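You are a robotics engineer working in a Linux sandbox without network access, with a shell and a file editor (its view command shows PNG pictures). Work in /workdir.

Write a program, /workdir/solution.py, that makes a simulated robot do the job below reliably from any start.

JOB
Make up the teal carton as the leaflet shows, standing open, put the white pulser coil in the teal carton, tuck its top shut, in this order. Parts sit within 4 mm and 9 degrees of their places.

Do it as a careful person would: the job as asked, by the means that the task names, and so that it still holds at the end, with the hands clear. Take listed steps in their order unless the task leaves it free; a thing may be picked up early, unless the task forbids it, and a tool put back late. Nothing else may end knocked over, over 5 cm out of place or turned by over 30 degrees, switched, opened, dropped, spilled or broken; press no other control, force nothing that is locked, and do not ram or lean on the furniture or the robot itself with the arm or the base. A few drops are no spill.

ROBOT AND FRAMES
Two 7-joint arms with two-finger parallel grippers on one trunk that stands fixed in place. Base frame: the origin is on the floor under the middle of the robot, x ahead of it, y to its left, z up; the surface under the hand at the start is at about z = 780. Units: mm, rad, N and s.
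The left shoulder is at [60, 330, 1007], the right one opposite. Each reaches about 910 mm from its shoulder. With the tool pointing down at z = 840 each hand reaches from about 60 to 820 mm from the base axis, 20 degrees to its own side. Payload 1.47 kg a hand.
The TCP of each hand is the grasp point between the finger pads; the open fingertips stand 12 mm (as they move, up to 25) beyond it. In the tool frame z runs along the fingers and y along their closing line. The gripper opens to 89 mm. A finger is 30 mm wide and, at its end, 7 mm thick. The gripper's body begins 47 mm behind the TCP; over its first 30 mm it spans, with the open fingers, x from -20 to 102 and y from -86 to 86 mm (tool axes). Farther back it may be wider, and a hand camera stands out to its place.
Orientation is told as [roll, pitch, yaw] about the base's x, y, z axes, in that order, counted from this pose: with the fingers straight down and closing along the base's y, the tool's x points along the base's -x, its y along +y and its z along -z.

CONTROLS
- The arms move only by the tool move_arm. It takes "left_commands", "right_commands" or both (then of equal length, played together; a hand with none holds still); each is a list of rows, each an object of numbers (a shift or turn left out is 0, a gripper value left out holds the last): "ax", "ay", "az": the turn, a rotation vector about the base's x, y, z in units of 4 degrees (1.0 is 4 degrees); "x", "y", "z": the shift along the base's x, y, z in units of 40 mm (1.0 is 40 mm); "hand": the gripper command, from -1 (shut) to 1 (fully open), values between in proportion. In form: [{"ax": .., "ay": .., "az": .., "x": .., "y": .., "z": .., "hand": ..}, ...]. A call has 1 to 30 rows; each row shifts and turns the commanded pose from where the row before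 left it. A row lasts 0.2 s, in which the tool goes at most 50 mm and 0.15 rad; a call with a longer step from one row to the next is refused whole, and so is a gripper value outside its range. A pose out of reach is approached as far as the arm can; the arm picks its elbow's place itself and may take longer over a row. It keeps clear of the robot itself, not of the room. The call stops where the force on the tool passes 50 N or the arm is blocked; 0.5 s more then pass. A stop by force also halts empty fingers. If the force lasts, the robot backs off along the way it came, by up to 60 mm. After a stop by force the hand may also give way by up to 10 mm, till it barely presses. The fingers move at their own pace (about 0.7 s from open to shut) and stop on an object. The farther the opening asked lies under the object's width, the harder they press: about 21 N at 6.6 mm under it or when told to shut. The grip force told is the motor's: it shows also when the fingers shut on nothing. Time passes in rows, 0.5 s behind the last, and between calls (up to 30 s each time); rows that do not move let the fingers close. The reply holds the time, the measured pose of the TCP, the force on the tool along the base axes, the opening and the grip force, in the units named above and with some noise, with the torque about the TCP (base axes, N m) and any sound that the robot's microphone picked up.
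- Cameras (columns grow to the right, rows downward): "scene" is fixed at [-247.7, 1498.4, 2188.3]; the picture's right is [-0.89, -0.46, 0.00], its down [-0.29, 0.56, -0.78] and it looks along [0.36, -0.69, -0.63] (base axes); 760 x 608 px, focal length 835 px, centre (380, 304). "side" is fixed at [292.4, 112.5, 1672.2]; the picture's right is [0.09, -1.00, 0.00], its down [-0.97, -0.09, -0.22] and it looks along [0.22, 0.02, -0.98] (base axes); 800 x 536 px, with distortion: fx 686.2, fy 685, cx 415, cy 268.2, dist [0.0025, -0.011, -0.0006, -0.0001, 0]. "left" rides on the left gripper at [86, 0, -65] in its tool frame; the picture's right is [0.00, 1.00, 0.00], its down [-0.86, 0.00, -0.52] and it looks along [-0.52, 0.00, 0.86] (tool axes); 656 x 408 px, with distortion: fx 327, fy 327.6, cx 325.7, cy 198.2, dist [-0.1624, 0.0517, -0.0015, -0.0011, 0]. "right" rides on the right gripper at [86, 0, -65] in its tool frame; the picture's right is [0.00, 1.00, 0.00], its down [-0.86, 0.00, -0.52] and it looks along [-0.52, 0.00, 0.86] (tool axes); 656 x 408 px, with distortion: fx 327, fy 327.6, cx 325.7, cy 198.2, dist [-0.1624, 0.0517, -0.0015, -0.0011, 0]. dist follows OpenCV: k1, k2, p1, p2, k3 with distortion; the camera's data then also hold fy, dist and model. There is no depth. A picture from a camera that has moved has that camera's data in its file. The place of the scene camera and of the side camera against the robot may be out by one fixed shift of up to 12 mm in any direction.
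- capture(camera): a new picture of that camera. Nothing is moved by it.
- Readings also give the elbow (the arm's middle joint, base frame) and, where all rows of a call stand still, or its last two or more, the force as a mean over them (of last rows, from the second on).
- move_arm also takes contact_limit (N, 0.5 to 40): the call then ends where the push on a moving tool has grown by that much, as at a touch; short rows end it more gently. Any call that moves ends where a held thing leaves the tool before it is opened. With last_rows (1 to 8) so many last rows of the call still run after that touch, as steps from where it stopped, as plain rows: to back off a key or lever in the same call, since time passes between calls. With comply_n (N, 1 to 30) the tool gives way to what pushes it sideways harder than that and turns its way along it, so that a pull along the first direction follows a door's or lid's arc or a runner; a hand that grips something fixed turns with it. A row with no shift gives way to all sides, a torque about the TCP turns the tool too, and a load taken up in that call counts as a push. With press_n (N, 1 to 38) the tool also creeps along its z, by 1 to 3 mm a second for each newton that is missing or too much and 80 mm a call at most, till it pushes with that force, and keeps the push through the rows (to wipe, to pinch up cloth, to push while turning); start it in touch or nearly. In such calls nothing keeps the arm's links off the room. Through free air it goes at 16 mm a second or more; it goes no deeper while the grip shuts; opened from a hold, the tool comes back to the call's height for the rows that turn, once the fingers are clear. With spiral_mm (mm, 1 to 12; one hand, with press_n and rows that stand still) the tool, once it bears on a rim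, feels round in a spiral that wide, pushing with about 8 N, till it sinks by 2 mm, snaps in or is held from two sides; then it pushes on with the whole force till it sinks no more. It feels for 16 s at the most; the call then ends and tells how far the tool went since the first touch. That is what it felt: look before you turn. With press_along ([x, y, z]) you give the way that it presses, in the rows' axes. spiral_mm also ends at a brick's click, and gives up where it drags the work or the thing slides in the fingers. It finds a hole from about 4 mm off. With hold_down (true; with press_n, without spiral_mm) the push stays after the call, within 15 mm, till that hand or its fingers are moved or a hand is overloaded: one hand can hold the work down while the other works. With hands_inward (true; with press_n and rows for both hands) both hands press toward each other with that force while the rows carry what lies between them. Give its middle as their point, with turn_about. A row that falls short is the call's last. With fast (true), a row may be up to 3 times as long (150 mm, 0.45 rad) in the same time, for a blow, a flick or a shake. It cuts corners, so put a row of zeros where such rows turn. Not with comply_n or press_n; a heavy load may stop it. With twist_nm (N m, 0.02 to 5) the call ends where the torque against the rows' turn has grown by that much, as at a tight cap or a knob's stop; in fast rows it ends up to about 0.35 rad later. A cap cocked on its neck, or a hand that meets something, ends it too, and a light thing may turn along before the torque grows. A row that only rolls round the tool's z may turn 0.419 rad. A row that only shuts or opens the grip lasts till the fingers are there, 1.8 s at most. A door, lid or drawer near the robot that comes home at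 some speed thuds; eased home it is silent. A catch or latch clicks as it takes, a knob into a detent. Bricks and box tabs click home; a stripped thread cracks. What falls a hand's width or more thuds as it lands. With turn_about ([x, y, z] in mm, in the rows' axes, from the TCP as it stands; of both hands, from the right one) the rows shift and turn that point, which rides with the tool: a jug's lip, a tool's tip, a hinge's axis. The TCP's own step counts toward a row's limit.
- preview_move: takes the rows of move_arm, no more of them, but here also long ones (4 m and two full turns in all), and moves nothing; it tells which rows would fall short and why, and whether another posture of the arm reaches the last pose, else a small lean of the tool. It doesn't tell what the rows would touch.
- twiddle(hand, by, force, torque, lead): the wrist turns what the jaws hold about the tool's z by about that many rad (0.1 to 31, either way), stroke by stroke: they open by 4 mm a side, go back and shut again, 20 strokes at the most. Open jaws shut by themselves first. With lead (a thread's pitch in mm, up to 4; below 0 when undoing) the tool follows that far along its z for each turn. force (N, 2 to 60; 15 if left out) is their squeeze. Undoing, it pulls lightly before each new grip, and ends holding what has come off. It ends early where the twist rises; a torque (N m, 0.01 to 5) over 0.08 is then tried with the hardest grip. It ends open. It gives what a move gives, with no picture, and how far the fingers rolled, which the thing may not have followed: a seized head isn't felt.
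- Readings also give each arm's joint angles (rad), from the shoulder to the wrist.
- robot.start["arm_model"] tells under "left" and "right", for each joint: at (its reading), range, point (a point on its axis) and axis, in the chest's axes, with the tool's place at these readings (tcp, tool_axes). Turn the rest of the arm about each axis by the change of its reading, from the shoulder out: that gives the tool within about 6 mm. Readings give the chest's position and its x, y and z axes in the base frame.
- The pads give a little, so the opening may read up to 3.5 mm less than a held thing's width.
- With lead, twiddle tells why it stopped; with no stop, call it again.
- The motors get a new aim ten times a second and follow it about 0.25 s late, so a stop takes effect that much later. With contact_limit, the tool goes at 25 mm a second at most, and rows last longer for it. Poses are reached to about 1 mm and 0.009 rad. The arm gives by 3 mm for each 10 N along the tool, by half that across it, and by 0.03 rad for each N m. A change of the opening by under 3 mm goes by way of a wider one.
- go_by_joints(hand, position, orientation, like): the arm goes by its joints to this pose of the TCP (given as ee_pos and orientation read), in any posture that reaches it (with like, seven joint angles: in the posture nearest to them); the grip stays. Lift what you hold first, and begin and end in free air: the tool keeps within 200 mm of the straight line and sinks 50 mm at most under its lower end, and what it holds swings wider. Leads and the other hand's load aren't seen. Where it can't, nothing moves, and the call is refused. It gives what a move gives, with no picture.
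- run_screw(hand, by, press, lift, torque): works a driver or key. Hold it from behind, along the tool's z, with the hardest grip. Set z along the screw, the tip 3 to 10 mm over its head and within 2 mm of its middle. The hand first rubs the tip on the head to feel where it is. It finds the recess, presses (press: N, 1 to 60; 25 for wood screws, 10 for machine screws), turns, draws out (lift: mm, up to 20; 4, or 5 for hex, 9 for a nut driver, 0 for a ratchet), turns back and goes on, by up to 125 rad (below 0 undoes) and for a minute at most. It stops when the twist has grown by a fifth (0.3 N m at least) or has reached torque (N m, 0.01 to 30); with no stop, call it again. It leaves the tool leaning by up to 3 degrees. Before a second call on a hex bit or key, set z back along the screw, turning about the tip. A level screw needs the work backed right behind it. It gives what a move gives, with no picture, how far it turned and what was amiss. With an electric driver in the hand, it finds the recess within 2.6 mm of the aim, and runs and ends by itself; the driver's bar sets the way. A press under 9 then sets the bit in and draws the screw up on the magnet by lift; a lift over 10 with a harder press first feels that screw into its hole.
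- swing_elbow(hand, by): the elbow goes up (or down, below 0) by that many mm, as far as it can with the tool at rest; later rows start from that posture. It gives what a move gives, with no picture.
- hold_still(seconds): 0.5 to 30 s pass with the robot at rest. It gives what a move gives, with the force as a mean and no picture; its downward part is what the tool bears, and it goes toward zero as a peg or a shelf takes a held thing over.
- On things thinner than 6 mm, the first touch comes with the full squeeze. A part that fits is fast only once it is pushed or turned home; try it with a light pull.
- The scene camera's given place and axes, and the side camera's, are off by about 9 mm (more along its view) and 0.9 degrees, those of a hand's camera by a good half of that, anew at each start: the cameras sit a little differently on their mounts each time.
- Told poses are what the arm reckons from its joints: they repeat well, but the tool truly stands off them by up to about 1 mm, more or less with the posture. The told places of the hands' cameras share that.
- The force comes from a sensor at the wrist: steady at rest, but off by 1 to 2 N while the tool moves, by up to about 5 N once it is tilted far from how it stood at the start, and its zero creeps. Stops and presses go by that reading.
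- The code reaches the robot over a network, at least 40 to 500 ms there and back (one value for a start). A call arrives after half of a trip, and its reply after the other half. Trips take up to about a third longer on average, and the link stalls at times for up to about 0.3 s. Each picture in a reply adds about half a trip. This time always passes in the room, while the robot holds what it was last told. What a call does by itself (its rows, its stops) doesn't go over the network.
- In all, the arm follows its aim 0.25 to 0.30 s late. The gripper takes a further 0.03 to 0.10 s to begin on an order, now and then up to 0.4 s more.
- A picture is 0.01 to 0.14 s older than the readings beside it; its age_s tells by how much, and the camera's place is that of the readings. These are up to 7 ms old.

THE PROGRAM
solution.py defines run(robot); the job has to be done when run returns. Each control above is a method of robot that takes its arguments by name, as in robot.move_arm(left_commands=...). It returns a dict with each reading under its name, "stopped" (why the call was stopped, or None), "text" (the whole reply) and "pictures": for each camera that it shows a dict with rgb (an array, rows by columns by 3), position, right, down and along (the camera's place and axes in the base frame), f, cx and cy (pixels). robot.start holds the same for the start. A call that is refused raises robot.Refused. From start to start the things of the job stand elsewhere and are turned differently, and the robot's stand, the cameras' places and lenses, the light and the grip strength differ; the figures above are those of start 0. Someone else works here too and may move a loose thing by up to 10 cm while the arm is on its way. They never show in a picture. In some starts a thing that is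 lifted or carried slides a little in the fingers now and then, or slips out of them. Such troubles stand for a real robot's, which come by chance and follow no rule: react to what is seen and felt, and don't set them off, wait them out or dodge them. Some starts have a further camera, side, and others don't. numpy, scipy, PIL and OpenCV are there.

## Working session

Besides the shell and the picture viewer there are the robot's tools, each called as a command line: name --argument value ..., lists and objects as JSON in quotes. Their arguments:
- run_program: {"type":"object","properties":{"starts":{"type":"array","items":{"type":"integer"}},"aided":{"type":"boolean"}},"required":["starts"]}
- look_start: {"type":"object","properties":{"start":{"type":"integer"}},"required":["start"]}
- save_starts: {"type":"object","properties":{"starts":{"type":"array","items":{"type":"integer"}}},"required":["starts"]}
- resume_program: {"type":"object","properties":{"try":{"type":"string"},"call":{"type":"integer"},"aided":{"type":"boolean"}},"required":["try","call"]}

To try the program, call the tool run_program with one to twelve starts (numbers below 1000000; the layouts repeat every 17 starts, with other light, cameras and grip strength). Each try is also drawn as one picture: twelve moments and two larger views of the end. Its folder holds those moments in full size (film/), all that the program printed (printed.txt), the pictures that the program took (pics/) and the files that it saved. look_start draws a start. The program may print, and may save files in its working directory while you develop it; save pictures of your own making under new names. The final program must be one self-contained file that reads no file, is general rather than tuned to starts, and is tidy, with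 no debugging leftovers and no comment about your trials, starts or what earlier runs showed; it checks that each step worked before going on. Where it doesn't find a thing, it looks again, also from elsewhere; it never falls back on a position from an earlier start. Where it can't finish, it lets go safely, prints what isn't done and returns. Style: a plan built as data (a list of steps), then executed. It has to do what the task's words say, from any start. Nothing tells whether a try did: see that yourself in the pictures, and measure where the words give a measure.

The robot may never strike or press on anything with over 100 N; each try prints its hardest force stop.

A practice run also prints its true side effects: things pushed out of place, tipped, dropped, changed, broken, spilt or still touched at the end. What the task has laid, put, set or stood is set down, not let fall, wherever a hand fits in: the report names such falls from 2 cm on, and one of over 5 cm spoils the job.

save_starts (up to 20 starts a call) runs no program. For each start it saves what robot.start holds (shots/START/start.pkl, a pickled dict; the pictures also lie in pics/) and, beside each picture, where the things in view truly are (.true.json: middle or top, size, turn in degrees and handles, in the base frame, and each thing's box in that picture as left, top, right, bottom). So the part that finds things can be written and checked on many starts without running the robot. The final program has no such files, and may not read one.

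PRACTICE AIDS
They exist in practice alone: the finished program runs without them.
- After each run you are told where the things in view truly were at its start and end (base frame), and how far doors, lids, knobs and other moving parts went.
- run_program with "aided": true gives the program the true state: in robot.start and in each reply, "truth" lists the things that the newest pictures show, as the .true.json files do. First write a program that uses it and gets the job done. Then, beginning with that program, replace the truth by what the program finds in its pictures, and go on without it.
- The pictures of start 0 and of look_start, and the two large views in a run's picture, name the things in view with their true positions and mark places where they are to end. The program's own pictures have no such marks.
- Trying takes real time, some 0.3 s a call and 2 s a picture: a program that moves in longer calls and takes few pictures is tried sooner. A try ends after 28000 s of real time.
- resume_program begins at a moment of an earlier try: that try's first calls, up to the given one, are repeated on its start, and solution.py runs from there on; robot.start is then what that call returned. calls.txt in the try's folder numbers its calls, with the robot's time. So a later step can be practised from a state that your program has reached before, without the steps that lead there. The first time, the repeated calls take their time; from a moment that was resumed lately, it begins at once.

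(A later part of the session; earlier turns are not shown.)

```bash
cd /workdir && sed -n 175,520p src/d_job.py
```

```text
    def choose_spot(self):
        """The place for the carton that leaves both hands the most room, near the rest, and the
        station: a place in the air near it where the right hand reaches well."""
        def lack(have, need):
            return np.maximum(need - have, 0)

        places = np.array([(x, y, TABLE) for x in range(455, 720, 6) for y in range(-250, 250, 6)])
        rest = apply(self.rest, [(x, y, 0) for x in (-40, 0, 45) for y in (-22, 22)])
        reach = {side: np.linalg.norm(places[:, :2] - SHOULDER[side], axis=1) for side in SHOULDER}
        table, options = self.table, []
        for yaw in (-8, -2, 5, 14, 23):
            R = rot(Z, yaw)
            near = (np.r_[rest, [self.coil[:3, 3]]] - places[:, None]) @ R
            apart = np.linalg.norm(near[..., :2], axis=2)
            lane = np.hypot(lack(55, abs(near[..., 0])), lack(70, abs(near[..., 1] - 90)))
            to_edge = table.at(table.to_edge, places)
            hemmed = 5 * lack(to_edge, 40) + 0.35 * lack(to_edge, 90) + 5 * lack(750, reach["left"])
            for behind, need in ((-100, 80), (-80, 75), (0, 112), (100, 80), (200, 45), (300, 15)):
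                hemmed += 2 * lack(table.at(table.to_tall, places + R @ Y * behind), need)
            cost = hemmed + 5 * lack(645, reach["right"])
            cost += 3 * lack(apart[:, :-1].min(1), 75) + 3 * lack(lane[:, :-1].min(1), 8)
            cost += 2 * lack(apart[:, -1], 95) + 2 * lack(lane[:, -1], 22)
            cost += 1.5 * lack(self.coil_grips(places, R @ X)[1].max(0), 18)
            cost += 0.03 * np.linalg.norm(places - self.rest[:3, 3], axis=1) + 0.1 * abs(yaw - 12)
            spot = places[cost.argmin()]
            aloft = hemmed + 20 * lack(585, reach["right"]) + 0.1 * np.linalg.norm(places - spot, axis=1)
            options.append((cost.min(), pose(R, spot), pose(R, places[aloft.argmin()] + STATION * Z)))
        _, self.spot, self.station = min(options, key=lambda option: option[0])

    # ------------------------------------------------------------ opening the blank

    def sight_blank(self):
        place, yaw = self.carton.K[:3, 3], heading(self.carton.K[:3, 1])
        self.park(self.left)
        self.calibrate(self.left, [facing(place, 115, turn, lean)
                                   for turn, lean in ((yaw - 170, -18), (yaw - 85, -18), (yaw, 12), (yaw, -15))])
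        self.rest = level(self.carton.K)

    def astray(self):
        """How far the blank has to go along the rest, so that a finger gets behind its lower edge."""
        near, far = apply(inv(self.rest), self.carton.edges)
        return -4 - near[0] if near[2] < far[2] - 1 else (44 if self.carton.flat else 53) - far[0]

    def open_blank(self):
        """Squeeze the blank by its folded edges and bend it past square, so that it stays open."""
        arm, R, blank = self.left, down(90), self.carton
        near, far = apply(inv(level(blank.K)), blank.edges)
        slope, edge = heading((far - near)[::2]), np.linalg.norm(far - near) / 2
        fresh = blank.flat and near[2] > far[2] - 1    # it lies as it came, over the rest's rib
        way = 1 if fresh or slope > 0 else -1          # toward the robot or away from it
        D = level(blank.K) @ pose(rot(Y, -slope), (REST + HALF * np.sin(np.radians(blank.corner))) * Z)
        deep, steep = 13 if fresh else 8, 15 if blank.flat else 9
        side = -1 if fresh else way                    # the finger at the higher edge goes down first
        push = np.clip((4.5 if fresh else 2) - side * self.astray(), 1.5, 9)

        def first_finger(out, z, lean):
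            return tips(D, rot(Y, side * lean) @ R, (side * (edge + out), 0, z), OPEN, side)

        def both(x, z, lean, gap):
            leaning = rot(Y, -way * lean) @ R
            return tips(self.rest, leaning, np.array([BLOCK + way * (x - BLOCK), 0, z]) + 10.5 * leaning[:, 2], gap)

        arm.hover(first_finger(7, 70, steep), first_finger(5, 19, steep))
        for last in (False, True):
            seen, share = fit([arm.look()], blank, (1, 4, 4, 3, 1, 1, 3, 3))
            if share < 0.4 or np.linalg.norm((seen.K - blank.K)[:3, 3]) > 4:
                raise Setback("the flat carton has moved", "find the blank" if fresh else "find the carton")
            if not last:
                arm.move(first_finger(3.5, -deep, steep), step=5, contact_limit=3 if fresh else 8)
        gripping = first_finger(-push, -min(deep, 11), 0.5)
        arm.move(first_finger(-push, -deep, steep), first_finger(-push, -deep, deep / 2), gripping,
                 step=5, turn=0.03, contact_limit=8)
        if fresh:                      # the grip stalls till the hand rises
            arm.grip(37)
            rises = [shift(arm.aim, D[:3, :3] @ by) for by in ((0, 0, 3), (0, 0, 7), (8, 0, 36.7))]
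            arm.attempt(*rises, both(24, 58, 2, 37), step=45)
            arm.attempt(both(22, 57, 12, 37), both(18.8, 54.6, 22, 37), step=10)
        else:                          # its lowest corner stays on the rest's block
            path = []
            for gap in np.linspace(min(2 * edge - 1, 85), 37, 13):
                half = np.degrees(np.arccos(gap / 2 / SIDE))
                lean = min(half, 22 if way > 0 else 34)
                x, _, z = rot(Y, -lean) @ Z * SIDE * np.sin(np.radians(half))
                path.append(both(38 + x, 15.5 + z, lean, gap))
            arm.attempt(*path, turn=0.15)
        if arm.gap > 80:
            arm.move(gripping[0], step=10, contact_limit=3)
            arm.grip(OPEN)
            arm.back_off(50, step=10)
            raise Setback("the flat carton does not open", "find the blank")
        self.link.wait(1)
        arm.move(both(19, 50, 22, 48), both(17, 46, 20, 58), both(14, 44, 12, 68), both(14, 44, 0, 76),
                 step=10, turn=0.05)
        self.link.wait(1)
        self.carton = lying(arm.aim[:3, 3], heading(self.rest[:3, 0]), 90)
        arm.hover(shift(arm.aim, 45 * Z))

    def sight_lying(self):
        arm, K = self.left, self.carton.K
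        views = [arm.look((facing(K[:3, 3], 95, heading(K[:3, 1]), 10, aside), 76)) for aside in (-28, 0)]
        carton, score = refit(views, self.carton)
        if score < 0.4:
            raise Setback("the carton does not lie where it was", "find the carton")
        self.carton = carton

    def put_blank_back(self):
        """Push a blank that has slipped to where it can be gripped. Only its edges are touched:
        squashed flat, it would not open any more."""
        def stroke(R, gap, finger, *stops):
            return [tips(self.rest, R, (x, 0, z), gap, finger) for x, z in stops]

        arm = self.left
        for _ in range(5):
            near, far = apply(inv(self.rest), self.carton.edges)
            by = self.astray()
            if abs(far[1]) > 25 or near[0] < -65 or far[2] < 10:
                raise Setback("the flat carton has fallen off its rest", "find the carton")
            if abs(by) < 2.7:
                return "open the blank"
            if by > 0:                 # with a finger on either side of the rest
                x = near[0] - 15
                path = stroke(down(0), 52, 0, (x - 10, 80), (x - 8, 30), (x - 8, 5), (x + by, 5), (x + by - 5, 5))
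            else:
                x, touch = far[0], max(far[0] + by - 0.18 * (far[2] - 12), 45.5)
                path = stroke(rot(Y, 10) @ down(90), OPEN, 1,
                              (x - 12, 85), (x + 3, 40), (x + 3, 12), (touch, 12), (x + by + 5, 12))
            arm.turn_to(path[0])
            arm.hover(path[1], step=20)
            arm.attempt(*path[2:], step=3, contact_limit=8)
            arm.hover(shift(arm.aim, 70 * Z), step=15)
            self.carton = replace(self.carton, K=shift(self.carton.K, by * self.rest[:3, 0]))
            self.sight_lying()
        raise Setback("the flat carton does not go back into its place")

    def lift_carton(self):
        """Take the lying carton by its upright walls and bring it to the station, bottom up."""
        arm = self.left
        self.sight_lying()
        if self.carton.corner < 50:
            raise Setback("the carton has folded flat again", "put the blank back")
        quarter = self.carton.quarter
        grip = shift(CARRY, quarter % 2 * 10 * Y)
        place, toward_top = self.carton.K[:3, 3], self.carton.K[:3, 1]
        slope = np.clip(np.degrees(np.arcsin(toward_top[2])), -15, 30)
        T = pose(rot(Z, heading(toward_top) - 90) @ rot(X, slope), place) @ grip
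        arm.move(shift(T, 25 * Z), T, step=15)
        self.take_hold(pose(rot(Y, 90 * quarter)) @ grip if quarter else CARRY)
        arm.move(shift(T, 40 * Z), step=10)
        arm.turn_to(pose(self.station[:3, :3], place + 70 * Z) @ grip)
        arm.hover(self.station @ INVERTED @ CARRY)

    # ------------------------------------------------------------ the carton in the left hand

    def take_hold(self, grip):
        self.left.seize(CARTON, 38)
        self.grip = grip

    @property
    def held(self):
        """Where the carton should be, going by the left hand."""
        return self.left.pose @ inv(self.grip)

    def inspect(self, end, doubt=(1.5, 3, 3, 3, 1, 1, 4)):
        """Look at the held carton from both hands; returns their views, and how far the carton is
        off its place."""
        arm, K = self.right, self.held
        views = [self.left.look(), arm.look(tips(K @ ENDS[end], across(away=20), (0, 15, 80), arm.opening))]
        self.carton, share = fit(views, replace(self.carton, K=K), doubt)
        self.E = self.carton.K @ ENDS[end]
        if share < 0.4:
            raise Setback("the carton is not seen in the left hand")
        off = inv(K) @ self.carton.K
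        return views, off[:3, 3], np.degrees(rotvec(off[:3, :3]))

    def reseat(self, grip, pinch):
        """Take the carton by its sides, and let the left hand grip it anew: that squares it.
        If the left hand is to come from another side, it makes room for the turn."""
        left, right, end = self.left, self.right, ENDS["bottom"]
        K, T, turning = self.held, left.pose, self.grip[:3, 2] @ grip[:3, 2] < 0.7
        off = inv(K) @ self.carton.K
        tilt = np.degrees(rotvec(off[:3, :3])[0])
        E = K @ pose(rot(X, tilt * (abs(tilt) > 3)), off[:3, 3] * (0, 1, 1)) @ end
        right.turn_to(tips(E, ALONG, (0, 0, 75), 60))
        right.move(tips(E, ALONG, (0, 0, 30), 60), tips(E, ALONG, (0, 0, -8.5), SIDE)[0], step=15)
        right.grip(pinch)
        left.release(66 if turning else 54)
        try:
            goal = tips(T @ inv(grip) @ end, ALONG, (0, 0, -8.5), SIDE)[0]
            if turning:
                left.back_off(55, step=15)
                right.turn_to(goal, strict=False)
                left.move(T, step=10)
            right.attempt(goal, step=3, turn=0.05)
            self.take_hold(grip)
        finally:
            right.grip(58)
            right.back_off(85, step=20)

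    def square(self):
        if self.grip[:3, 2] @ CARRY[:3, 2] < 0.7:
            self.carton = replace(self.carton, K=self.held)
            self.reseat(CARRY, 42)
        self.right.hover(tips(self.held @ ENDS["bottom"], across(away=20), (0, 60, 120), 60))
        self.inspect("bottom", (1.5, 5, 5, 6, 1, 1, 10))
        self.reseat(CARRY, 43)
        self.carton = replace(self.carton, corner=90)
        _, off, turn = self.inspect("bottom")
        if abs(self.carton.corner - 90) > 5 or abs(off).max() > 4.5 or abs(turn).max() > 4:
            raise Setback("the carton is not square in the hand")

    def roll(self, way, K):
        left, right = self.left, self.right
        right.hover(shift(right.aim, (0, -120, 40)))
        left.hover(left.aim @ pose(rot(Z, 90 * way)), self.station @ K @ STEADY)

    def turn_over(self):
        self.reseat(STEADY, 41)
        self.roll(1, UPRIGHT)
        _, off, turn = self.inspect("top")
        if abs(off).max() > 5 or abs(turn).max() > 5:
            self.roll(-1, INVERTED)
            self.inspect("bottom", (1.5, 5, 5, 6, 1, 1, 2))
            raise Setback("the carton has slid in the fingers")
        self.E = self.E @ pose(rot(X, -max(turn[0] + off[2] / 2, 0)))   # if it leans toward the left hand's camera

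    # ------------------------------------------------------------ the carton on its spot

    @property
    def standing(self):
        return shift(self.spot, (HALF + 1) * Z) @ UPRIGHT

    def stand(self):
        left, right = self.left, self.right
        right.hover(shift(right.aim, (0, -90, 20)))
        if not left.lower(self.standing @ self.grip):
            left.hover(shift(left.aim, 90 * Z))
            self.coil = shift(self.spot, PIN_TOP * Z)   # nothing else is loose on the table
            self.choose_spot()
            raise Setback("something is in the way of the carton")
        self.carton = replace(self.carton, K=self.standing)
        self.let_go()
        try:
            self.sight_standing()
        finally:
            left.hover(shift(left.aim, self.spot[:3, :3] @ (0, 110, 110)))

    def restand(self):
        """Carry the standing carton to its spot and hold it there, or over it if the lid is yet to be laid back."""
        arm, E = self.right, self.carton.K @ ENDS["top"]
        arm.turn_to(tips(E, ALONG, (0, 0, 75), 66))
        arm.move(tips(E, ALONG, (0, 0, 30), 66), tips(E, ALONG, (0, 0, -8.5), SIDE)[0], step=15)
        arm.seize(CARTON, 38)
        T = tips(self.standing @ ENDS["top"], ALONG, (0, 0, -8.5), SIDE)[0]
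        arm.hover(shift(arm.aim, 45 * Z), step=15)
        arm.turn_to(shift(T, 45 * Z))
        self.set_down(arm, T)
        self.carton = replace(self.carton, K=self.standing)
        self.steady()
        if self.packed:
            return "fold the top dust flaps"
        if self.carton.top[0] > -50:
            arm.hover(shift(arm.aim, (0, -120, 150)))
            self.left.hover(shift(self.left.aim, 45 * Z), self.station @ UPRIGHT @ STEADY)
            self.inspect("top")
        return "crease the top tuck"

    def let_go(self):
        """Open the left hand and draw it out level, from under the lid."""
        left = self.left
        left.release(62)
        T = pose(left.aim[:3, :3], [*left.aim[:2, 3], (self.carton.K @ STEADY)[2, 3]])
        out = self.carton.K[:3, 2]
        left.hover(T, shift(T, 22 * out), shift(T, 45 * out + 8 * Z), step=8)

    def sight_standing(self):
        """Measure the free carton with both cameras; returns the view from above."""
        K = self.carton.K
        T = K @ STEADY
        if self.left.aim[2, 2] < -0.9:
            self.left.swing(shift(T, 240 * K[:3, 2] + 200 * Z), SIDELONG)
        views = [self.left.look(shift(T, 30 * Z - 135 * T[:3, 2])),
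                 self.right.look(tips(K @ ENDS["top"], across(away=10), (0, 10, 75), self.right.opening))]
        carton, share = fit(views, self.carton, (4, 1, 4, 0.5, 5, 0.5))
        off = inv(self.standing) @ carton.K
        if share < 0.5 or np.linalg.norm(off[:3, 3]) > 12 or np.degrees(np.linalg.norm(rotvec(off[:3, :3]))) > 12:
            raise Setback("the carton does not stand where it was put", "find the carton")
        self.carton = carton
        return views[1]

    def steady(self):
        left = self.left
        self.sight_standing()
        T = self.carton.K @ STEADY
        out = self.carton.K[:3, 2]
        left.hover((shift(T, 45 * out + 10 * Z), 62))
        left.move(shift(T, 18 * out), T, step=10)
        self.take_hold(STEADY)
        self.inspect("top", (1.5, 1, 3, 1, 1, 1))

    # ------------------------------------------------------------ the flaps of one end

    def trace(self, *stops, step, offset=CLEAR):
        """Lead the right hand's fingertips through stops of lean, x, z, opening and finger."""
        self.right.move(*[tips(self.E @ offset, across(lean), (x, 0, z), gap, finger)
                          for lean, x, z, gap, finger in stops], step=step, turn=0.08)

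    def crease(self, end):
        """Take the tuck between the fingers and swing the lid back under it, which bends the tuck in."""
        arm, hinge = self.right, np.array([-HALF, 0, 0.5])
        E = self.E @ CLEAR
        arm.hover(tips(E, across(), hinge + 75 * Z, 56))
        arm.move(tips(E, across(), hinge + 45 * Z, 6.5)[0], step=10)
        arm.grip(6.5)
        path = ((-12, 8, 6), (-25, 15, 6), (-38, 22, 6), (-50, 27, 5), (-61, 30, 3))
        arm.move(*[tips(E, across(lean), hinge + rot(Y, lid) @ Z * LID - across(lean) @ (0, aside, 2), 6.5, -1)
                   for lid, lean, aside in path], step=5)
        arm.grip(16)
        arm.back_off(50, step=8)
        if self.sight_folds(end)[1] < 35:
            raise Setback("the tuck is not creased")

    def sight_folds(self, end):
        """The angles of a lid that stands up or leans back, and of its tuck."""
        arm, above = self.right, tips(self.E @ CLEAR, across(), (-45, -15, 85), 16)
        self.carton = folds(arm.look(above), self.carton, end)
        if getattr(self.carton, end)[1] < 35:      # from above, the tuck may be seen edge on
            self.carton = folds(arm.look(tips(self.E, ALONG, (-35, 0, 100), 16)), self.carton, end)
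            arm.hover(above, strict=False)
        return getattr(self.carton, end)[:2]

    def lay_back(self):
        """Bend the top lid far back, out of the coil's and the fingers' way."""
        if self.sight_folds("top")[0] > -10:
            self.unbend("top")
        self.trace((22, -8, 60, 6.5, -1), (22, -12, 29, 6.5, -1), step=20, offset=BETWEEN)
        self.trace((22, -24, 23, 6.5, -1), (20, -31, 13, 6.5, -1), step=4, offset=BETWEEN)
        self.trace((10, -38, 6, 6.5, -1), (-2, -43, 0.3, 6.5, -1), step=4)
        self.link.wait(2)
        self.trace((10, -38, 6, 6.5, -1), step=10)
        self.trace((20, -30, 14, 6.5, -1), (22, -18, 28, 6.5, -1), (10, -10, 65, 16, -1), step=10, offset=BETWEEN)
        self.carton = replace(self.carton, top=(-72, *self.carton.top[1:]))

    def widen(self):
        """Bend the weak top dust flap outward, so that the coil's foot gets past it."""
        arm = self.right
        arm.hover(tips(self.E, across(), (2, -1.5, 60), 6.5))
```

```bash
cd /workdir && sed -n 520,900p src/d_job.py; cat src/e_plan.py
```

```text
        arm.hover(tips(self.E, across(), (2, -1.5, 60), 6.5))
        arm.move(tips(self.E, across(), (2, -1.5, 12), 6.5), step=12)
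        arm.move(tips(self.E, across(), (2, 15.5, 12), 6.5), step=4)
        self.link.wait(1)
        arm.hover(tips(self.E, across(), (2, 8, 14), 6.5), tips(self.E, across(), (2, 8, 65), 16), step=12)
        self.carton = replace(self.carton, top=(*self.carton.top[:2], -25))

    def pinch_flaps(self):
        """Sweep both bottom dust flaps inward at once, and press them flat, the stiff one the deeper."""
        arm, E = self.right, self.E
        arm.hover(tips(E, ALONG, (3, 0, 60), 58))
        arm.move(tips(E, ALONG, (3, 0, 9), 58), step=15)
        arm.grip(8)
        arm.move(*[tips(E, rot(X, 6) @ ALONG, (3, 0, z), 8) for z in (5, 1.9)], step=3)
        self.link.wait(2)
        arm.hover(tips(E, ALONG, (3, 0, 65), 8), step=15)
        if not flaps_meet(arm.look(), E):
            raise Setback("the dust flaps are not folded")
        self.carton = replace(self.carton, bottom=(*self.carton.bottom[:2], 60))

    def push_flaps(self):
        """Fold the top dust flaps one by one with a corner of the shut fingers."""
        arm = self.right

        def corner(away, y, z, side):
            R = across(away=away)
            return tips(self.E, R, np.array([2, y, z]) + side * 15 * R[:, 0], 8)

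        arm.hover(corner(-10, 46, 45, 1), step=20)
        arm.move(corner(-10, 46, 3, 1), corner(-6, 36, 7, 1), corner(0, 28, 12, 1), step=6)
        arm.move(corner(0, 16, 11, 1), corner(0, 8, 6, 1), corner(0, 3, 3, 1), step=3)
        self.link.wait(1)
        arm.move(corner(0, 3, 35, 1), corner(35, -28, 32, -1), step=20)
        arm.move(corner(35, -28, 16, -1), step=6)
        arm.move(corner(35, -18, 13, -1), corner(35, -11, 7, -1), corner(35, -8, -1.5, -1), step=3)
        self.link.wait(2)
        arm.hover(corner(35, -8, 30, -1), tips(self.E, across(), (0, 0, 65), 8), step=15)
        self.carton = replace(self.carton, top=(*self.carton.top[:2], 60))
        for view in self.inspect("top")[0]:
            if copper_and_light(view, self.E @ pose(p=PINS * Z), 15)[0].max() > 0.16:
                raise Setback("the dust flaps do not cover the coil")

    def sight_lid(self, end, view=None):
        """Tells whether an end is tucked shut, and notes the angles of its lid and tuck."""
        view, believed = view or self.inspect(end)[0][1], getattr(self.carton, end)[0]
        upright = min(believed, 0)     # till it leans over, only its blank inside shows
        for lean in (20, -20, None):   # glare may hide its print from one side
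            self.carton = folds(view, self.carton, end, [*range(90, 17, -4), upright], (0, 70, ENTRY))
            lid, tuck, _ = getattr(self.carton, end)
            if lid > 10 or believed < 10 or not lean:
                return lid > 84 and tuck > 45
            view = self.right.look(tips(self.E, across(lean, 8), (1.6 * lean, -10, 85), self.right.opening))

    def bring_lid_over(self):
        """One finger lifts the lid along its arc and tips it over while the other holds the dust flaps down."""
        self.trace((-9, -74, 58, 86, -1), step=25, offset=REACHING)
        self.right.grip(86)
        self.trace((-9, -74, -7, 86, -1), step=10, offset=REACHING)
        self.trace((-9, -63.5, -7, 79, -1), (-5, -62.8, 1, 79, -1), (-2, -60, 11, 79, -1), (0, -54.5, 19, 71, -1),
                   (0, -43.5, 26, 56, -1), (4, -26, 28, 38, -1), step=5, offset=REACHING)
        self.trace((12, 10, 3.5, 38, 1), step=5, offset=HOLDING)
        self.trace((15, 10, 3.5, 26.5, 1), step=2.5, offset=HOLDING)
        self.trace((13, -4, 22, 30.5, -1), (10, 0, 16.5, 34, -1), (3, -1, 10.8, 34, -1), step=4)

    def aim_tuck(self, end):
        """One finger holds the lid while the other bends the tuck, little by little, till it points
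        at the slot behind the wall; tells whether it does."""
        arm = self.right
        doubt = np.r_[1.5, 1, 1, 1, 1, 1, 2, 0, 0, 0, 0]
        doubt[FOLDS[end]] = 5, 15
        guess = replace(self.carton, **{end: (65, getattr(self.carton, end)[1], 80)})
        self.carton = fit([arm.look()], guess, doubt, reach=10)[0]
        self.E = self.carton.K @ ENDS[end]
        self.trace((3, -1.3, 10.8, 29, -1), (3, -1.3, 10.8, 25, -1), (11.5, 23, 5.8, 28.5, 1), step=3)
        for _ in range(9):
            tuck = cut_edges(arm.look(), self.E)[1]
            if tuck > ENTRY - 2:
                break
            arm.grip(arm.opening - np.clip((ENTRY - tuck) / 4.5, 0.8, 2.5))
        return abs(tuck - ENTRY) < 6.5

    def dip_tuck(self):
        """Take the finger off the tuck, and lower the lid till the tuck is in the slot."""
        arm = self.right
        x = apply(inv(self.E) @ arm.pose, (0, arm.gap / 2, finger_length(arm.gap)))[0] + 2
        path = ((11, x, 5.8), (10, x, 2.4), (2.5, x + 1, 2.4))
        self.trace(*[(*stop, arm.opening, 1) for stop in path], step=1.5)

    def unbend(self, end):
        """Lead the lid back by the tuck's edge, and push that edge outward: the tuck opens again."""
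        self.trace((5, 26, 12, 30, 1), (0, 26, 50, 30, 1), (0, 33, 45, 6.5, -1), (0, 33, 3, 6.5, -1), step=10)
        path = ((0, 20, 3), (0, 12, 8), (0, 3.5, 21), (3, -12.7, 30), (8, -31, 30), (12, -45, 23),
                (15, -53, 13.5), (15, -65, 20.5))
        self.trace(*[(lean, x + 7, z, 6.5, -1) for lean, x, z in path], step=5)
        self.link.wait(1)
        self.trace((15, -50, 25, 6.5, -1), (5, -35, 65, 6.5, -1), step=10)
        self.carton = replace(self.carton, **{end: (-45, 70, getattr(self.carton, end)[2])})

    def tuck(self, end):
        self.sight_lid(end)
        lid = getattr(self.carton, end)[0]
        if lid < 78:
            if lid > -5:
                self.unbend(end)
            self.bring_lid_over()
            if not self.aim_tuck(end):
                self.unbend(end)
                raise Setback("the tuck does not point at the slot")
            self.dip_tuck()
        gap = self.right.opening
        self.trace((3, 4, 4.5, gap, -1), (0, 7, 0.8, gap, -1), step=2)
        self.trace((0, 8, 60, gap, -1), step=15)
        self.carton = replace(self.carton, **{end: (90, ENTRY, 90)})
        if not self.sight_lid(end):
            raise Setback("the lid is not tucked in")
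        self.carton = replace(self.carton, **{end: (90, ENTRY, 90)})

    # ------------------------------------------------------------ the coil

    def coil_grips(self, middles, toward_lid):
        """Ways to take the coil by its sides, as yaw and lean, and the room that each leaves
        beside a carton standing at each of these places."""
        def distance(points, others):
            return np.linalg.norm((points[:, None] - others)[..., :2], axis=2).min(0)

        first = wrap(heading(self.coil[:3, 0]) + 30, 180) - 30
        ways, rooms = [(yaw, lean) for lean in (0, -12) for yaw in (first, first + 180) if yaw < 175], []
        for yaw, lean in ways:
            T = pose(rot(Z, yaw) @ rot(Y, lean) @ down(0), self.coil[:3, 3])
            fingers = apply(T, [(0, y, 0) for y in (-38, -15, 15, 38)])
            body = apply(T, [(102, 0, -62), (60, 0, -62), (0, 60, -62), (0, -60, -62)])
            room = np.minimum(distance(fingers, middles) - 50,
                              distance(np.r_[fingers, body], middles + 45 * toward_lid) - 44)
            clear = self.table.at(self.table.to_tall, body).min() - 8
            rooms.append(np.minimum(room, min(2 * clear, 20)) + 0.4 * lean - 0.01 * abs(yaw + 70))
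        return ways, np.array(rooms)

    def pick_coil(self):
        if self.packed:
            return "centre the coil"
        arm = self.right
        arm.hover(shift(arm.aim, 25 * Z))
        ways, rooms = self.coil_grips(self.carton.K[None, :3, 3], -self.carton.K[:3, 0])
        if rooms.max() < 0:
            self.choose_spot()
            if np.linalg.norm((self.standing - self.carton.K)[:3, 3]) > 15:
                raise Setback("the coil lies too near the carton", "restand the carton")
        yaw, lean = ways[rooms.argmax()]
        R = rot(Z, yaw) @ rot(Y, lean) @ down(0)
        floor = self.coil[:3, 3] - PIN_TOP * Z
        arm.turn_to(tips(BASE, R, floor + 110 * Z, 40))
        for height, slack, limit in ((50, 8, 40), (9, 2.5, 4)):
            stopped = arm.attempt(tips(BASE, R, floor + height * Z, 40), step=12, contact_limit=limit)
            score, F = spot_coil(arm.look(), self.coil, 30)[0]
            off = inv(self.coil) @ F
            if score < (0.07 if np.linalg.norm(off[:3, 3]) < slack else 0.14):
                raise Setback("the coil has been moved", "find the coil")
            self.coil = F
            floor = F[:3, 3] - PIN_TOP * Z
            if stopped or np.linalg.norm(off[:3, 3]) > slack or abs(wrap(heading(off[:3, 0]), 180)) > 10:
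                raise Setback("the coil is not between the fingers")
        arm.seize(COIL, 14)
        self.coil_grip = arm.aim, lean
        arm.hover(shift(arm.aim, 30 * Z), shift(arm.aim, 85 * Z))

    def put_coil_back(self):
        arm, T = self.right, self.coil_grip[0]
        arm.rise(TABLE + 130, step=10)
        arm.turn_to(shift(T, 85 * Z))
        self.set_down(arm, T)

    def put_coil(self):
        """Lower the coil along the flap that was bent outward, and let it go as deep as the fingers fit in."""
        arm = self.right

        def over(y, z, away=self.coil_grip[1]):
            return tips(self.carton.K @ ENDS["top"], across(away=away), (0.6, y, z), COIL_WIDE)[0]

        arm.turn_to(over(10, 60, 10))
        carton, share = fit([arm.look()], self.carton, (3, 0.3, 3, 0.2, 3, 0.2), reach=10)
        if share < 0.35:
            self.put_coil_back()
            raise Setback("the carton does not stand where it was put", "find the carton")
        if np.linalg.norm((carton.K - self.carton.K)[:3, 3]) > 3:
            self.carton = carton
        arm.hover(over(4, 50), over(4, 34), step=15)
        arm.attempt(over(4, 22), over(-0.5, 16), over(-1, -4.5), step=4, contact_limit=3)
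        if arm.pose[2, 3] > over(0, 2.5)[2, 3]:
            raise Setback("the coil does not go into the carton")
        arm.release(COIL_WIDE + 4)
        arm.hover(shift(arm.aim, 25 * Z), shift(arm.aim, 70 * Z), step=8)
        if not self.sight_contents():
            raise Setback("the coil is not seen in the carton", "find the coil")

    def centre_coil(self):
        """Slide the coil to the middle of the carton's floor, with the shut fingers pressing on its pins."""
        arm = self.right
        for slack in (0.65, 0.7, 0.8, 1):
            self.sight_standing()
            E = self.carton.K @ ENDS["top"]
            off = inv(E) @ self.coil
            place, yaw = off[:3, 3] * (1, 1, 0), wrap(heading(off[:3, 1]), 180)
            if max(np.linalg.norm(place) / 4, abs(yaw) / 9) < slack:
                return
            onto = pose(rot(Z, yaw / 2), np.clip(0.65 * place, -4.5, 4.5)) @ pose(across())
            arm.hover(tips(E, onto[:3, :3], onto[:3, 3] + 55 * Z, 0))
            for z, step in ((PINS + 5, 8), (PINS - 6, 1)):
                arm.attempt(tips(E, onto[:3, :3], onto[:3, 3] + z * Z, 0), step=step, contact_limit=2)
            slid = E @ inv(pose(rot(Z, yaw), place)) @ inv(E) @ arm.aim
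            arm.attempt(*3 * [arm.aim], slid, step=1.5, turn=0.03, press_n=3)
            arm.aim = arm.pose
            arm.back_off(75, step=10)
            if not self.sight_contents():
                break
        raise Setback("the coil does not sit in the middle of the carton")

    def sight_contents(self):
        """Tells whether the coil stands in the carton."""
        arm, E = self.right, self.carton.K @ ENDS["top"]
        arm.turn_to(tips(E, across(), (0, -58, 62), arm.opening))
        score, F = spot_coil(arm.look(), pose(p=[*E[:2, 3], TABLE + PIN_TOP + 2]), 14)[0]
        self.packed = score > 0.08
        if self.packed:
            self.coil = F
        return self.packed

    # ------------------------------------------------------------ ending

    def finish(self):
        self.let_go()
        if not self.sight_lid("top", self.sight_standing()):
            raise Setback("the top has sprung open", "steady the carton")
        self.right.hover(shift(self.right.aim, 60 * Z))

    def clear_hands(self):
        """After a setback, lift the right hand clear, and the left one if it has come out empty."""
        with suppress(Setback):
            self.right.rise(min(self.right.pose[2, 3] + 70, TABLE + 300), step=15)
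            if not self.left.load:
                self.left.grip(max(self.left.opening, 62))
                self.left.attempt(shift(self.left.pose, -50 * self.left.pose[:3, 2]), step=15)

    def give_up(self):
        """Set down what the hands hold, and take them away."""
        left, right = self.left, self.right
        with suppress(Setback):
            if right.load == COIL:
                self.put_coil_back()
            elif right.load:
                self.set_down(right, tips(self.standing @ ENDS["top"], ALONG, (0, 0, -8.5), SIDE)[0])
            self.park(right)
        with suppress(Setback):
            if left.load and self.held[2, 1] > 0.5:
                self.stand()
            elif left.load:
                self.set_down(left, shift(self.spot, (HALF + 1) * Z) @ CARRY)
            left.rise(TABLE + 150)


# ---------------------------------------------------------------- the plan

# A lasting step stays done when a setback leads back to an earlier one.
Step = namedtuple("Step", "name action arguments lasting", defaults=((), False))

PLAN = [
    Step("find the blank", Job.find_blank),
    Step("survey the table", Job.survey, lasting=True),
    Step("measure the blank", Job.sight_blank),
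    Step("open the blank", Job.open_blank),
    Step("lift the carton", Job.lift_carton),
    Step("square the carton", Job.square),
    Step("crease the bottom tuck", Job.crease, ("bottom",), lasting=True),
    Step("fold the bottom dust flaps", Job.pinch_flaps, lasting=True),
    Step("tuck the bottom shut", Job.tuck, ("bottom",), lasting=True),
    Step("turn the carton over", Job.turn_over),
    Step("crease the top tuck", Job.crease, ("top",), lasting=True),
    Step("lay the top lid back", Job.lay_back),
    Step("widen the opening", Job.widen),
    Step("stand the carton", Job.stand),
    Step("pick up the coil", Job.pick_coil),
    Step("put the coil in", Job.put_coil),
    Step("centre the coil", Job.centre_coil),
    Step("steady the carton", Job.steady),
    Step("fold the top dust flaps", Job.push_flaps, lasting=True),
    Step("tuck the top shut", Job.tuck, ("top",)),
    Step("let go", Job.finish),
]
# These run only after a setback; each tells at which step the work goes on.
REMEDIES = [
    Step("put the blank back", Job.put_blank_back),
    Step("find the carton", Job.find_carton),
    Step("restand the carton", Job.restand),
    Step("find the coil", Job.recover_coil),
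]
TRIES = 5


def execute(job, plan, remedies):
    steps = {step.name: step for step in plan + remedies}
    names = [step.name for step in plan]
    following = dict(zip(names, names[1:]))
    failures, done = Counter(), set()
    name = reached = names[0]
    while name:
        step = steps[name]
        reached = name if name in names else reached
        try:
            onward = None if name in done else step.action(job, *step.arguments)
            if step.lasting:
                done.add(name)
            name = onward or following.get(name)
        except Setback as setback:
            print(f"{name}: {setback}")
            failures[name] += 1
            job.clear_hands()
            if failures[name] >= TRIES:
                job.give_up()
                print("Not done:", ", ".join(n for n in names[names.index(reached):] if n not in done))
                return
            name = setback.remedy or name
    print("The coil is in the carton, and the carton is shut.")


def run(robot):
    execute(Job(robot), PLAN, REMEDIES)
```

```bash
cd /workdir && cat vt.py | head -70; cat src/z_dev.py; ls runs | tail -50 | tr '\n' ' '; ls runs/114_start89 | head -40 | tr '\n' ' '
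```

```text
# offline vision helpers
import json,glob,os,sys,time
from mont import *
for f in ('a_geom','b_arm','c_see','d_job'):exec(compile(open(f'/workdir/src/{f}.py').read(),f,'exec'))
np.set_printoptions(precision=1,suppress=True,linewidth=150)
src=open('/workdir/x_job.py').read();exec(src[src.index('SHORT='):src.index('def holder_grip')])
def shot(n,cam):
    d=pickle.load(open(f'shots/{n}/start.pkl','rb'));tr=[]
    for c in ('left','right','scene'):tr+=json.load(open(f'shots/{n}/pics/000_{c}.true.json'))['things']
    return View(d['pictures'][cam],np.zeros(6)),tr
def saved(run,tag):
    o=[]
    for f in sorted(glob.glob(f'runs/{run}*/d_*_{tag}.pkl')):
        d=pickle.load(open(f,'rb'));d['name']=f[5:].replace('/d_',' ').replace('_start',':')[:-4];o.append(d)
    return o
def trueW(tr):
    g=parts(tr)['G'];R=rot(Z,g['yaw']+180);p=np.array(g['top'])+R@[-22,20.55,0];p[2]=TABLE;return pose(R,p)
def u8(im): 
    im=np.clip(im,0,255).astype(np.uint8);return np.ascontiguousarray(np.dstack([im]*3) if im.ndim==2 else im)
def label(im,t): cv2.putText(im,str(t),(2,12),0,.45,(255,255,0),1);return im
def show(ims,cols): Image.fromarray(mont(ims,cols)).save('v/a.png')
def draw(v,c,half=110,sc=2):
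    o=Outline(v,c);cs=c.panels()[0];px=o.pixels(cs);aim,ok=o.seek(cs,3) if len(px) else (px,[])
    m=v.project(c.K[:3,3]).round().astype(int);im=cv2.copyMakeBorder(u8(v.rgb),half,half,half,half,0);m=np.clip(m,0,np.array(v.size)-1)
    im=cv2.resize(im[m[1]:m[1]+2*half,m[0]:m[0]+2*half],None,fx=sc,fy=sc,interpolation=cv2.INTER_CUBIC)
    f=lambda p:tuple(int(round(x)) for x in ((p-m+half+.5)*sc-.5))
    for p,a,k in zip(px,aim,ok):cv2.circle(im,f(p),1,(255,0,0) if not k else (255,255,0),-1)
    return im
def err(K,T): D=inv(T)@K;return np.r_[D[:3,3],np.degrees(rotvec(D[:3,:3]))]
def trueC(tr):
    p=parts(tr);K=true_pose(p);g=lambda k:p[k]['now'] if k in p else 0
    return None if K is None else Carton(K,p['S']['now'] if 'S' in p else 90,(g('TL'),g('TT'),(g('TD1')+g('TD2'))/2),(g('BL'),g('BT'),(g('BD1')+g('BD2'))/2))
def V(d): return View(d['pic'],d['mount'].copy())
def C(d): return Carton(**d['carton'])


# ======== dev overlay
import pickle,base64,sys
np.set_printoptions(precision=1,suppress=True,linewidth=170)
#PARTS
LOG=[]
DEV=dict(calls=0,tag='',n=0,truth=None,line='',job=None)
def err(K,T): D=inv(T)@K;return np.r_[D[:3,3],np.degrees(rotvec(D[:3,:3]))]
def note(*a): DEV['line']+=' '+' '.join(f'{x:.1f}' if isinstance(x,float) else str(x) for x in a)
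class Spy:
    def __init__(s,robot): s.r=robot;s.start=robot.start;s.Refused=robot.Refused
    def __getattr__(s,n):
        def f(**k):
            DEV['calls']+=1;o=getattr(s.r,n)(**k)
            if n=='capture':
                j=DEV['job'];DEV['truth']=o.get('truth');DEV['n']+=1
                pickle.dump(dict(pic=o['pictures'][k['camera']],truth=o.get('truth'),left=j.left.pose,right=j.right.pose,side=k['camera'],gaps=(j.left.gap,j.right.gap),mount=getattr(j,k['camera']).mount.copy(),carton=j.carton and vars(j.carton)),open(f"d_{DEV['calls']:04d}_{DEV['tag']}.pkl",'wb'))
            elif o.get('stopped') and 'held thing' not in o['stopped'] and DEV['tag']!='stand':note('<'+o['stopped'][:60]+'>')
            if n=='move_arm' and np.linalg.norm(o['right_moment'])>.25 and np.linalg.norm(o['right_contact_force'])>2.5 and DEV['tag'] not in('push_flaps','survey'):note(f"M{np.linalg.norm(o['right_moment']):.2f}@{DEV['calls']}")
            if n=='move_arm' and o.get('truth'):DEV['truth']=o['truth']
            LOG.append((DEV['calls'],DEV['tag'],n,k,{a:b for a,b in o.items() if a not in('pictures','truth')}))
            if DEV['tag']=='open_blank' and o.get('truth') and trueC(o['truth']):T=trueC(o['truth']);LOG[-1][4]['dev']='S%.0f %s'%(T.corner,apply(inv(DEV['job'].rest),T.edges)[:,::2].ravel().round())
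            return o
        return f
def angles(end,keys='L T D1 D2',f='.0f'):
    p=parts(DEV['truth']);return '/'.join(f"{p[end[0].upper()+k]['now']:{f}}" if end[0].upper()+k in p else '-' for k in keys.split())
_fit=fit
def fit(views,carton,doubt,calibrate=None,reach=16):
    c,q=_fit(views,carton,doubt,calibrate,reach);p=parts(DEV['truth']);K=true_pose(p)
    if VERBOSE and reach!=5 and K is not None:note(f'q{q:.2f}',err(c.K,K).round(1).tolist().__str__().replace(' ',''),f"S{c.corner:.0f}/{p['S']['now'] if 'S' in p else -1:.0f}")
    elif reach!=5 and DEV['tag'] not in('lift_carton','find_carton','put_blank_back') and (q<.55 or K is not None and c.corner>30 and abs(err(c.K,K)[:3]).max()>3.5):note(f'q{q:.2f}',err(c.K,K).round(0).astype(int) if K is not None else '')
    return c,q
def trueC(tr):
    p=parts(tr);K=true_pose(p);g=lambda k:p[k]['now'] if k in p else 0
    return None if K is None else Carton(K,p['S']['now'] if 'S' in p else 90,(g('TL'),g('TT'),(g('TD1')+g('TD2'))/2),(g('BL'),g('BT'),(g('BD1')+g('BD2'))/2))
def judge(name,f):
    def g(*a):
        c,q=f(*a);T=trueC(DEV['truth'])
        if T and (name=='locate' or T.quarter or q<.6 or abs(err(c.K,T.K)).max()>4):note(f"{name} {q:.2f} k{'U' if T.upright else T.quarter} S{T.corner:.0f} tilt{np.degrees(np.arcsin(T.K[2,1])):.0f}",str(err(c.K,T.K).round().astype(int).tolist()).replace(' ',''))
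        if name=='locate' and PEEK and T and np.linalg.norm((T.K[:3,3]-a[2])[:2])<60:return replace(c,K=T.K,corner=T.corner),1
        return c,q
    return g
locate,refit=judge('locate',locate),judge('refit',refit)
_in=Job.inspect
def inspect(s,end,*a):
    r=_in(s,end,*a);T=trueC(DEV['truth'])
    if T and INSPECT:note('E'+str(err(s.E,T.K@ENDS[end])[:3].round(1).tolist()).replace(' ',''),'off'+str(err(s.held,T.K)[:4].round().astype(int).tolist()).replace(' ',''))
    return r
Job.inspect=inspect;INSPECT=0
def wrap_step(step):
    def action(job,*a):
        DEV['tag']=step.action.__name__+''.join(x[0] for x in a)
        pickle.dump((DEV['calls'],step.name,{k:(vars(v) if k in('carton','table') and v else v) for k,v in vars(job).items() if k not in('link','left','right','views')},[{k:(tuple(v) if k=='load' and v else v) for k,v in vars(x).items() if k!='link'} for x in(job.left,job.right)]),open(f"state_{DEV['calls']:04d}_{DEV['tag']}.pkl",'wb'))
        c0=DEV['calls']
        try:
            r=step.action(job,*a);n=step.action.__name__
            if n=='survey':note('spot',job.spot[:2,3],round(heading(job.spot[:3,0])),'mount',job.right.mount[:3])
            pass
            if n=='tuck':note('>',angles(a[0],f='.1f'))
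            if n in('put_coil','centre_coil','finish','pick_coil','survey') and 'coil' in parts(DEV['truth']):
                c=parts(DEV['truth'])['coil'];K=true_pose(parts(DEV['truth']))
                if n=='put_coil' and K is not None:note(apply(inv(K),c['centre'])[::2],wrap(c['yaw']-heading(K[:3,0]),90).round())
                elif n=='centre_coil' and K is not None:note(apply(inv(K),c['centre'])[::2],wrap(c['yaw']-heading(K[:3,0]),90).round(),'seen',apply(inv(job.carton.K),job.coil[:3,3])[::2],wrap(heading(job.coil[:3,0])-heading(job.carton.K[:3,0]),90).round())
                elif n!='finish' and np.linalg.norm(job.coil[:2,3]-c['centre'][:2])>2:note('coil err',job.coil[:2,3]-c['centre'][:2])
            return r
        finally:
            if DEV['line']:print(f"{c0} {DEV['tag']}:{DEV['line']}");DEV['line']=''
            if STOP==DEV['tag']:raise SystemExit
    return step._replace(action=action)
_ce=cut_edges
def cut_edges(v,E):
    a=_ce(v,E);note(f"{a[1]:.0f}({angles(DEV['tag'][-1],'T')})");return a
_sl=Job.sight_lid
def sight_lid(s,end,*v):
    a=_sl(s,end,*v);note(f"lid{getattr(s.carton,end)[0]:.0f}({angles(end,'L')})");return a
Job.sight_lid=sight_lid
_sf=Job.sight_folds
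def sight_folds(s,end):
    a=_sf(s,end);t=angles(end,'L T')
    if DEV['tag']!='widen' and ('-'==t[-1] or t[:2]=='-/' or abs(np.array(a)-np.array(t.split('/'),float)).max()>9 or a[1]<42):note('saw %.0f/%.0f'%a,'true',t)
    return a
Job.sight_folds=sight_folds
_aim=Job.aim_tuck
def aim_tuck(s,end):
    note('['+angles(end));r=_aim(s,end);note(angles(end,'L T','.1f')+']');return r
Job.aim_tuck=aim_tuck
_ly=Job.sight_lying
def sight_lying(s):
    _ly(s);T=trueC(DEV['truth'])
    if T and T.corner<60:note('edges',*[apply(inv(s.rest),c.edges)[:,::2].round().astype(int).tolist().__str__().replace(' ','')+'S%.0f'%c.corner for c in(s.carton,T)])
Job.sight_lying=sight_lying
_att=Arm.attempt
def attempt(s,*w,**o):
    r=_att(s,*w,**o)
    if DEV['tag']=='open_blank' and s.opening==37 and VERBOSE==0 and PEEK==2:
        s.look();T=trueC(DEV['truth']);rest=DEV['job'].rest
        if T:
            sl=rot(Y,T.corner)@Z;P=apply(T.K,[HALF*(sl+Z),-HALF*(sl+Z),HALF*(sl-Z)]);Q=apply(inv(s.pose),P)
            note(f'S{T.corner:.0f} gap{s.gap:.0f} depth far/near',(finger_length(s.gap)-Q[:2,2]).round(),'C',apply(inv(rest),P[2])[[0,2]])
    if r=='it fell short':
        T=w[-1][0] if isinstance(w[-1],tuple) else w[-1];note('short',T[:3,3].round(),round(heading(T[:3,0])),(s.pose-T)[:3,3].round(),np.array(s.read('joint angles')))
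    return r
Arm.attempt=attempt
VERBOSE,PEEK,STOP,STATE,DONE=0,0,'',None,0
#OPTIONS
if 'hook' in globals():hook()
PLAN=[wrap_step(s) for s in PLAN];REMEDIES=[wrap_step(s) for s in REMEDIES]
def run(robot):
    resumed=STATE and robot.start['clock']>0
    if resumed:robot.start.setdefault('pictures',{})
    job=DEV['job']=Job(Spy(robot));plan=PLAN;DEV['truth']=robot.start.get('truth')
    if resumed:
        DEV['calls'],name,state,arms=pickle.loads(__import__('zlib').decompress(base64.b64decode(STATE)))
        names=[s.name for s in PLAN];i=names.index(name) if name in names else DONE
        plan=[Step('resume',lambda job:name)]+[s._replace(action=lambda *a:None) if s.lasting and k<i else s for k,s in enumerate(PLAN)]
        for k,v in state.items():
            if k=='carton' and v:v=Carton(**v)
            if k=='table' and v:t=TableMap.__new__(TableMap);vars(t).update(v);v=t
            setattr(job,k,v)
        for a,d in zip((job.left,job.right),arms):vars(a).update(d);a.load=None if not a.load else CARTON if a.side=='left' else COIL
    try:execute(job,plan,REMEDIES)
    except SystemExit:pass
    finally:pickle.dump(LOG,open('log.pkl','wb'))
    print('calls',DEV['calls'],'t',round(job.link.reading['clock']))
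095_start54 095_start55 095_start56 095_start57 096_start52 097_start57 098_start58 098_start59 099_start57 100_start57 101_start57 102_start57 103_start57 104_start57 105_start60 105_start61 105_start62 105_start63 105_start64 105_start65 106_start66 106_start67 106_start68 106_start69 106_start70 106_start71 106_start72 106_start73 107_start69 108_start69 109_start69 110_start69 111_start73 112_start74 112_start75 112_start76 112_start77 112_start78 112_start79 112_start80 112_start81 113_start80 114_start82 114_start83 114_start84 114_start85 114_start86 114_start87 114_start88 114_start89 calls.txt d_0004_survey.pkl d_0006_survey.pkl d_0008_survey.pkl d_0013_survey.pkl d_0015_survey.pkl d_0020_survey.pkl d_0022_survey.pkl d_0024_survey.pkl d_0026_survey.pkl d_0032_survey.pkl d_0034_survey.pkl d_0036_survey.pkl d_0041_survey.pkl d_0043_survey.pkl d_0048_survey.pkl d_0050_survey.pkl d_0052_survey.pkl d_0054_survey.pkl d_0056_survey.pkl d_0062_survey.pkl d_0064_survey.pkl d_0066_survey.pkl d_0071_survey.pkl d_0073_survey.pkl d_0075_survey.pkl d_0080_survey.pkl d_0082_survey.pkl d_0084_survey.pkl d_0086_survey.pkl d_0092_survey.pkl d_0094_survey.pkl d_0096_survey.pkl d_0101_survey.pkl d_0103_survey.pkl d_0108_survey.pkl d_0110_survey.pkl d_0112_survey.pkl d_0117_sight_blank.pkl d_0119_sight_blank.pkl 
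```

```bash
cd /workdir && cat src/b_arm.py
```

```text
# ---------------------------------------------------------------- the arms

class Link:
    """The robot and its newest readings."""

    def __init__(self, robot):
        self.robot = robot
        self.reading = robot.start

    def call(self, control, **arguments):
        try:
            self.reading = getattr(self.robot, control)(**arguments)
        except self.robot.Refused as refusal:
            raise Setback(f"{control} was refused: {refusal}") from refusal
        return self.reading["stopped"]

    def wait(self, seconds):
        self.call("hold_still", seconds=seconds)


Load = namedtuple("Load", "width remedy")   # what a hand holds, and the step that finds it if it is lost


class Arm:
    """One arm. Waypoints are poses of the TCP, or pairs of a pose and an opening."""
    SHORT = "it fell short"

    def __init__(self, link, side):
        self.link, self.side = link, side
        self.aim = self.pose
        self.opening = self.gap
        self.mount = np.zeros(6)       # how the camera sits off its told place
        self.load = None

    def read(self, name):
        return self.link.reading[f"{self.side}_{name}"]

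    @property
    def pose(self):
        turn = Rotation.from_euler("xyz", self.read("orientation")).as_matrix()
        return pose(turn @ down(180), self.read("ee_pos"))

    @property
    def gap(self):
        return self.read("finger_gap")

    def look(self, *waypoints):
        """A picture from the end of these waypoints, or from as near to it as the arm reaches."""
        if waypoints:
            self.hover(*waypoints, strict=False)
        return View(self.link.robot.capture(camera=self.side)["pictures"][self.side], self.mount)

    def rows(self, waypoints, step, turn):
        """Rows of move_arm along the waypoints, each with the pose and opening it ends at."""
        rows, T, gap = [], self.aim, self.opening
        for waypoint in waypoints:
            goal, goal_gap = waypoint if isinstance(waypoint, tuple) else (waypoint, gap)
            way, spin = goal[:3, 3] - T[:3, 3], rotvec(goal[:3, :3] @ T[:3, :3].T)
            n = int(np.ceil(max(np.linalg.norm(way) / step, np.linalg.norm(spin) / turn, 1)))
            values = np.r_[way / 40, np.degrees(spin) / 4] / n
            for part in np.arange(1, n + 1) / n:
                row = dict(zip(("x", "y", "z", "ax", "ay", "az"), values.tolist()))
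                opening = gap + (goal_gap - gap) * part
                if goal_gap != gap:
                    row["hand"] = self.command(opening)
                there = pose(cv2.Rodrigues(spin * part)[0] @ T[:3, :3], T[:3, 3] + way * part)
                rows.append((row, there, opening))
            T, gap = goal, goal_gap
        return rows

    @staticmethod
    def command(gap):
        return float(np.clip(gap / 44.5 - 1, -1, 1))

    def attempt(self, *waypoints, step=40, turn=0.13, **options):
        """Go along the waypoints; returns why the arm stopped short, or None."""
        rows = self.rows(waypoints, step, turn)
        while rows:
            batch = rows[:30]
            stopped = self.send([row for row, _, _ in batch], **options)
            if not stopped:
                _, self.aim, self.opening = batch[-1]
                rows = rows[30:]
                if np.linalg.norm((self.pose - self.aim)[:3, 3]) < 6:
                    continue
                stopped = self.SHORT
            self.aim = self.pose
            row = re.search(r"row (\d+)", stopped)
            if "held thing left" not in stopped or not row:
                return stopped
            # The opening shows no loss, so it was only a flap that slipped off a finger.
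            rest = rows[min(int(row.group(1)), len(rows)) - 1:]
            self.opening = rest[0][2]
            rows = self.rows([(T, gap) for _, T, gap in rest], step, turn)
        return None

    def send(self, rows, **options):
        stopped = self.link.call("move_arm", **{f"{self.side}_commands": rows}, **options)
        if self.load and self.gap < self.load.width - 4:
            remedy, self.load, self.aim = self.load.remedy, None, self.pose
            raise Setback(f"the {self.side} hand has lost its load", remedy)
        return stopped

    def move(self, *waypoints, strict=True, **options):
        """Go along the waypoints; unless strict, as near to them as the arm reaches."""
        stopped = self.attempt(*waypoints, **options)
        if stopped and (strict or stopped != self.SHORT):
            raise Setback(f"the {self.side} arm stopped: {stopped}")

    def hover(self, *waypoints, **options):
        """Move to a place in free air, and count what follows from where the tool truly is."""
        self.move(*waypoints, **options)
        self.aim = self.pose

    def turn_to(self, waypoint, **options):
        """Hover to a waypoint with the fingers down, turning the way that the wrist allows."""
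        T = waypoint[0] if isinstance(waypoint, tuple) else waypoint
        now, then = (wrap(heading(F[:3, 0]) - 30) + 30 for F in (self.aim, T))
        between = [pose(down((now + then) / 2), (self.aim + T)[:3, 3] / 2)] if abs(now - then) > 150 else []
        self.hover(*between, waypoint, **options)

    def rise(self, height, **options):
        if self.aim[2, 3] < height:
            self.hover(shift(self.aim, (height - self.aim[2, 3]) * Z), strict=False, **options)

    def back_off(self, distance, **options):
        self.hover(shift(self.aim, -self.aim[:3, 2] * distance), **options)

    def grip(self, gap):
        self.send([{"hand": self.command(gap)}])
        self.opening = gap

    def seize(self, load, gap):
        """Shut on a thing, and watch from now on that it stays in the fingers."""
        self.grip(gap)
        if abs(self.gap - load.width) > 4:
            raise Setback(f"the {self.side} hand has missed its grip", load.remedy)
        self.load = load

    def release(self, gap):
        self.load = None
        self.grip(gap)

    def lower(self, T):
        """Bring the load down to a pose till it touches; tells whether it got there."""
        self.hover(shift(T, 45 * Z))
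        self.attempt(shift(T, 6 * Z), step=5, contact_limit=5)
        self.attempt(shift(T, -6 * Z), step=1, contact_limit=3.5)
        return self.pose[2, 3] < T[2, 3] + 10

    def swing(self, T, posture):
        """Go to a pose high in free air by the joints, in about the posture given."""
        angles = Rotation.from_matrix(T[:3, :3] @ down(180).T).as_euler("xyz")
        stopped = self.link.call("go_by_joints", hand=self.side, position=T[:3, 3].tolist(),
                                 orientation=angles.tolist(), like=list(posture))
        self.aim = self.pose
        if stopped:
            raise Setback(f"the {self.side} arm stopped: {stopped}")
```

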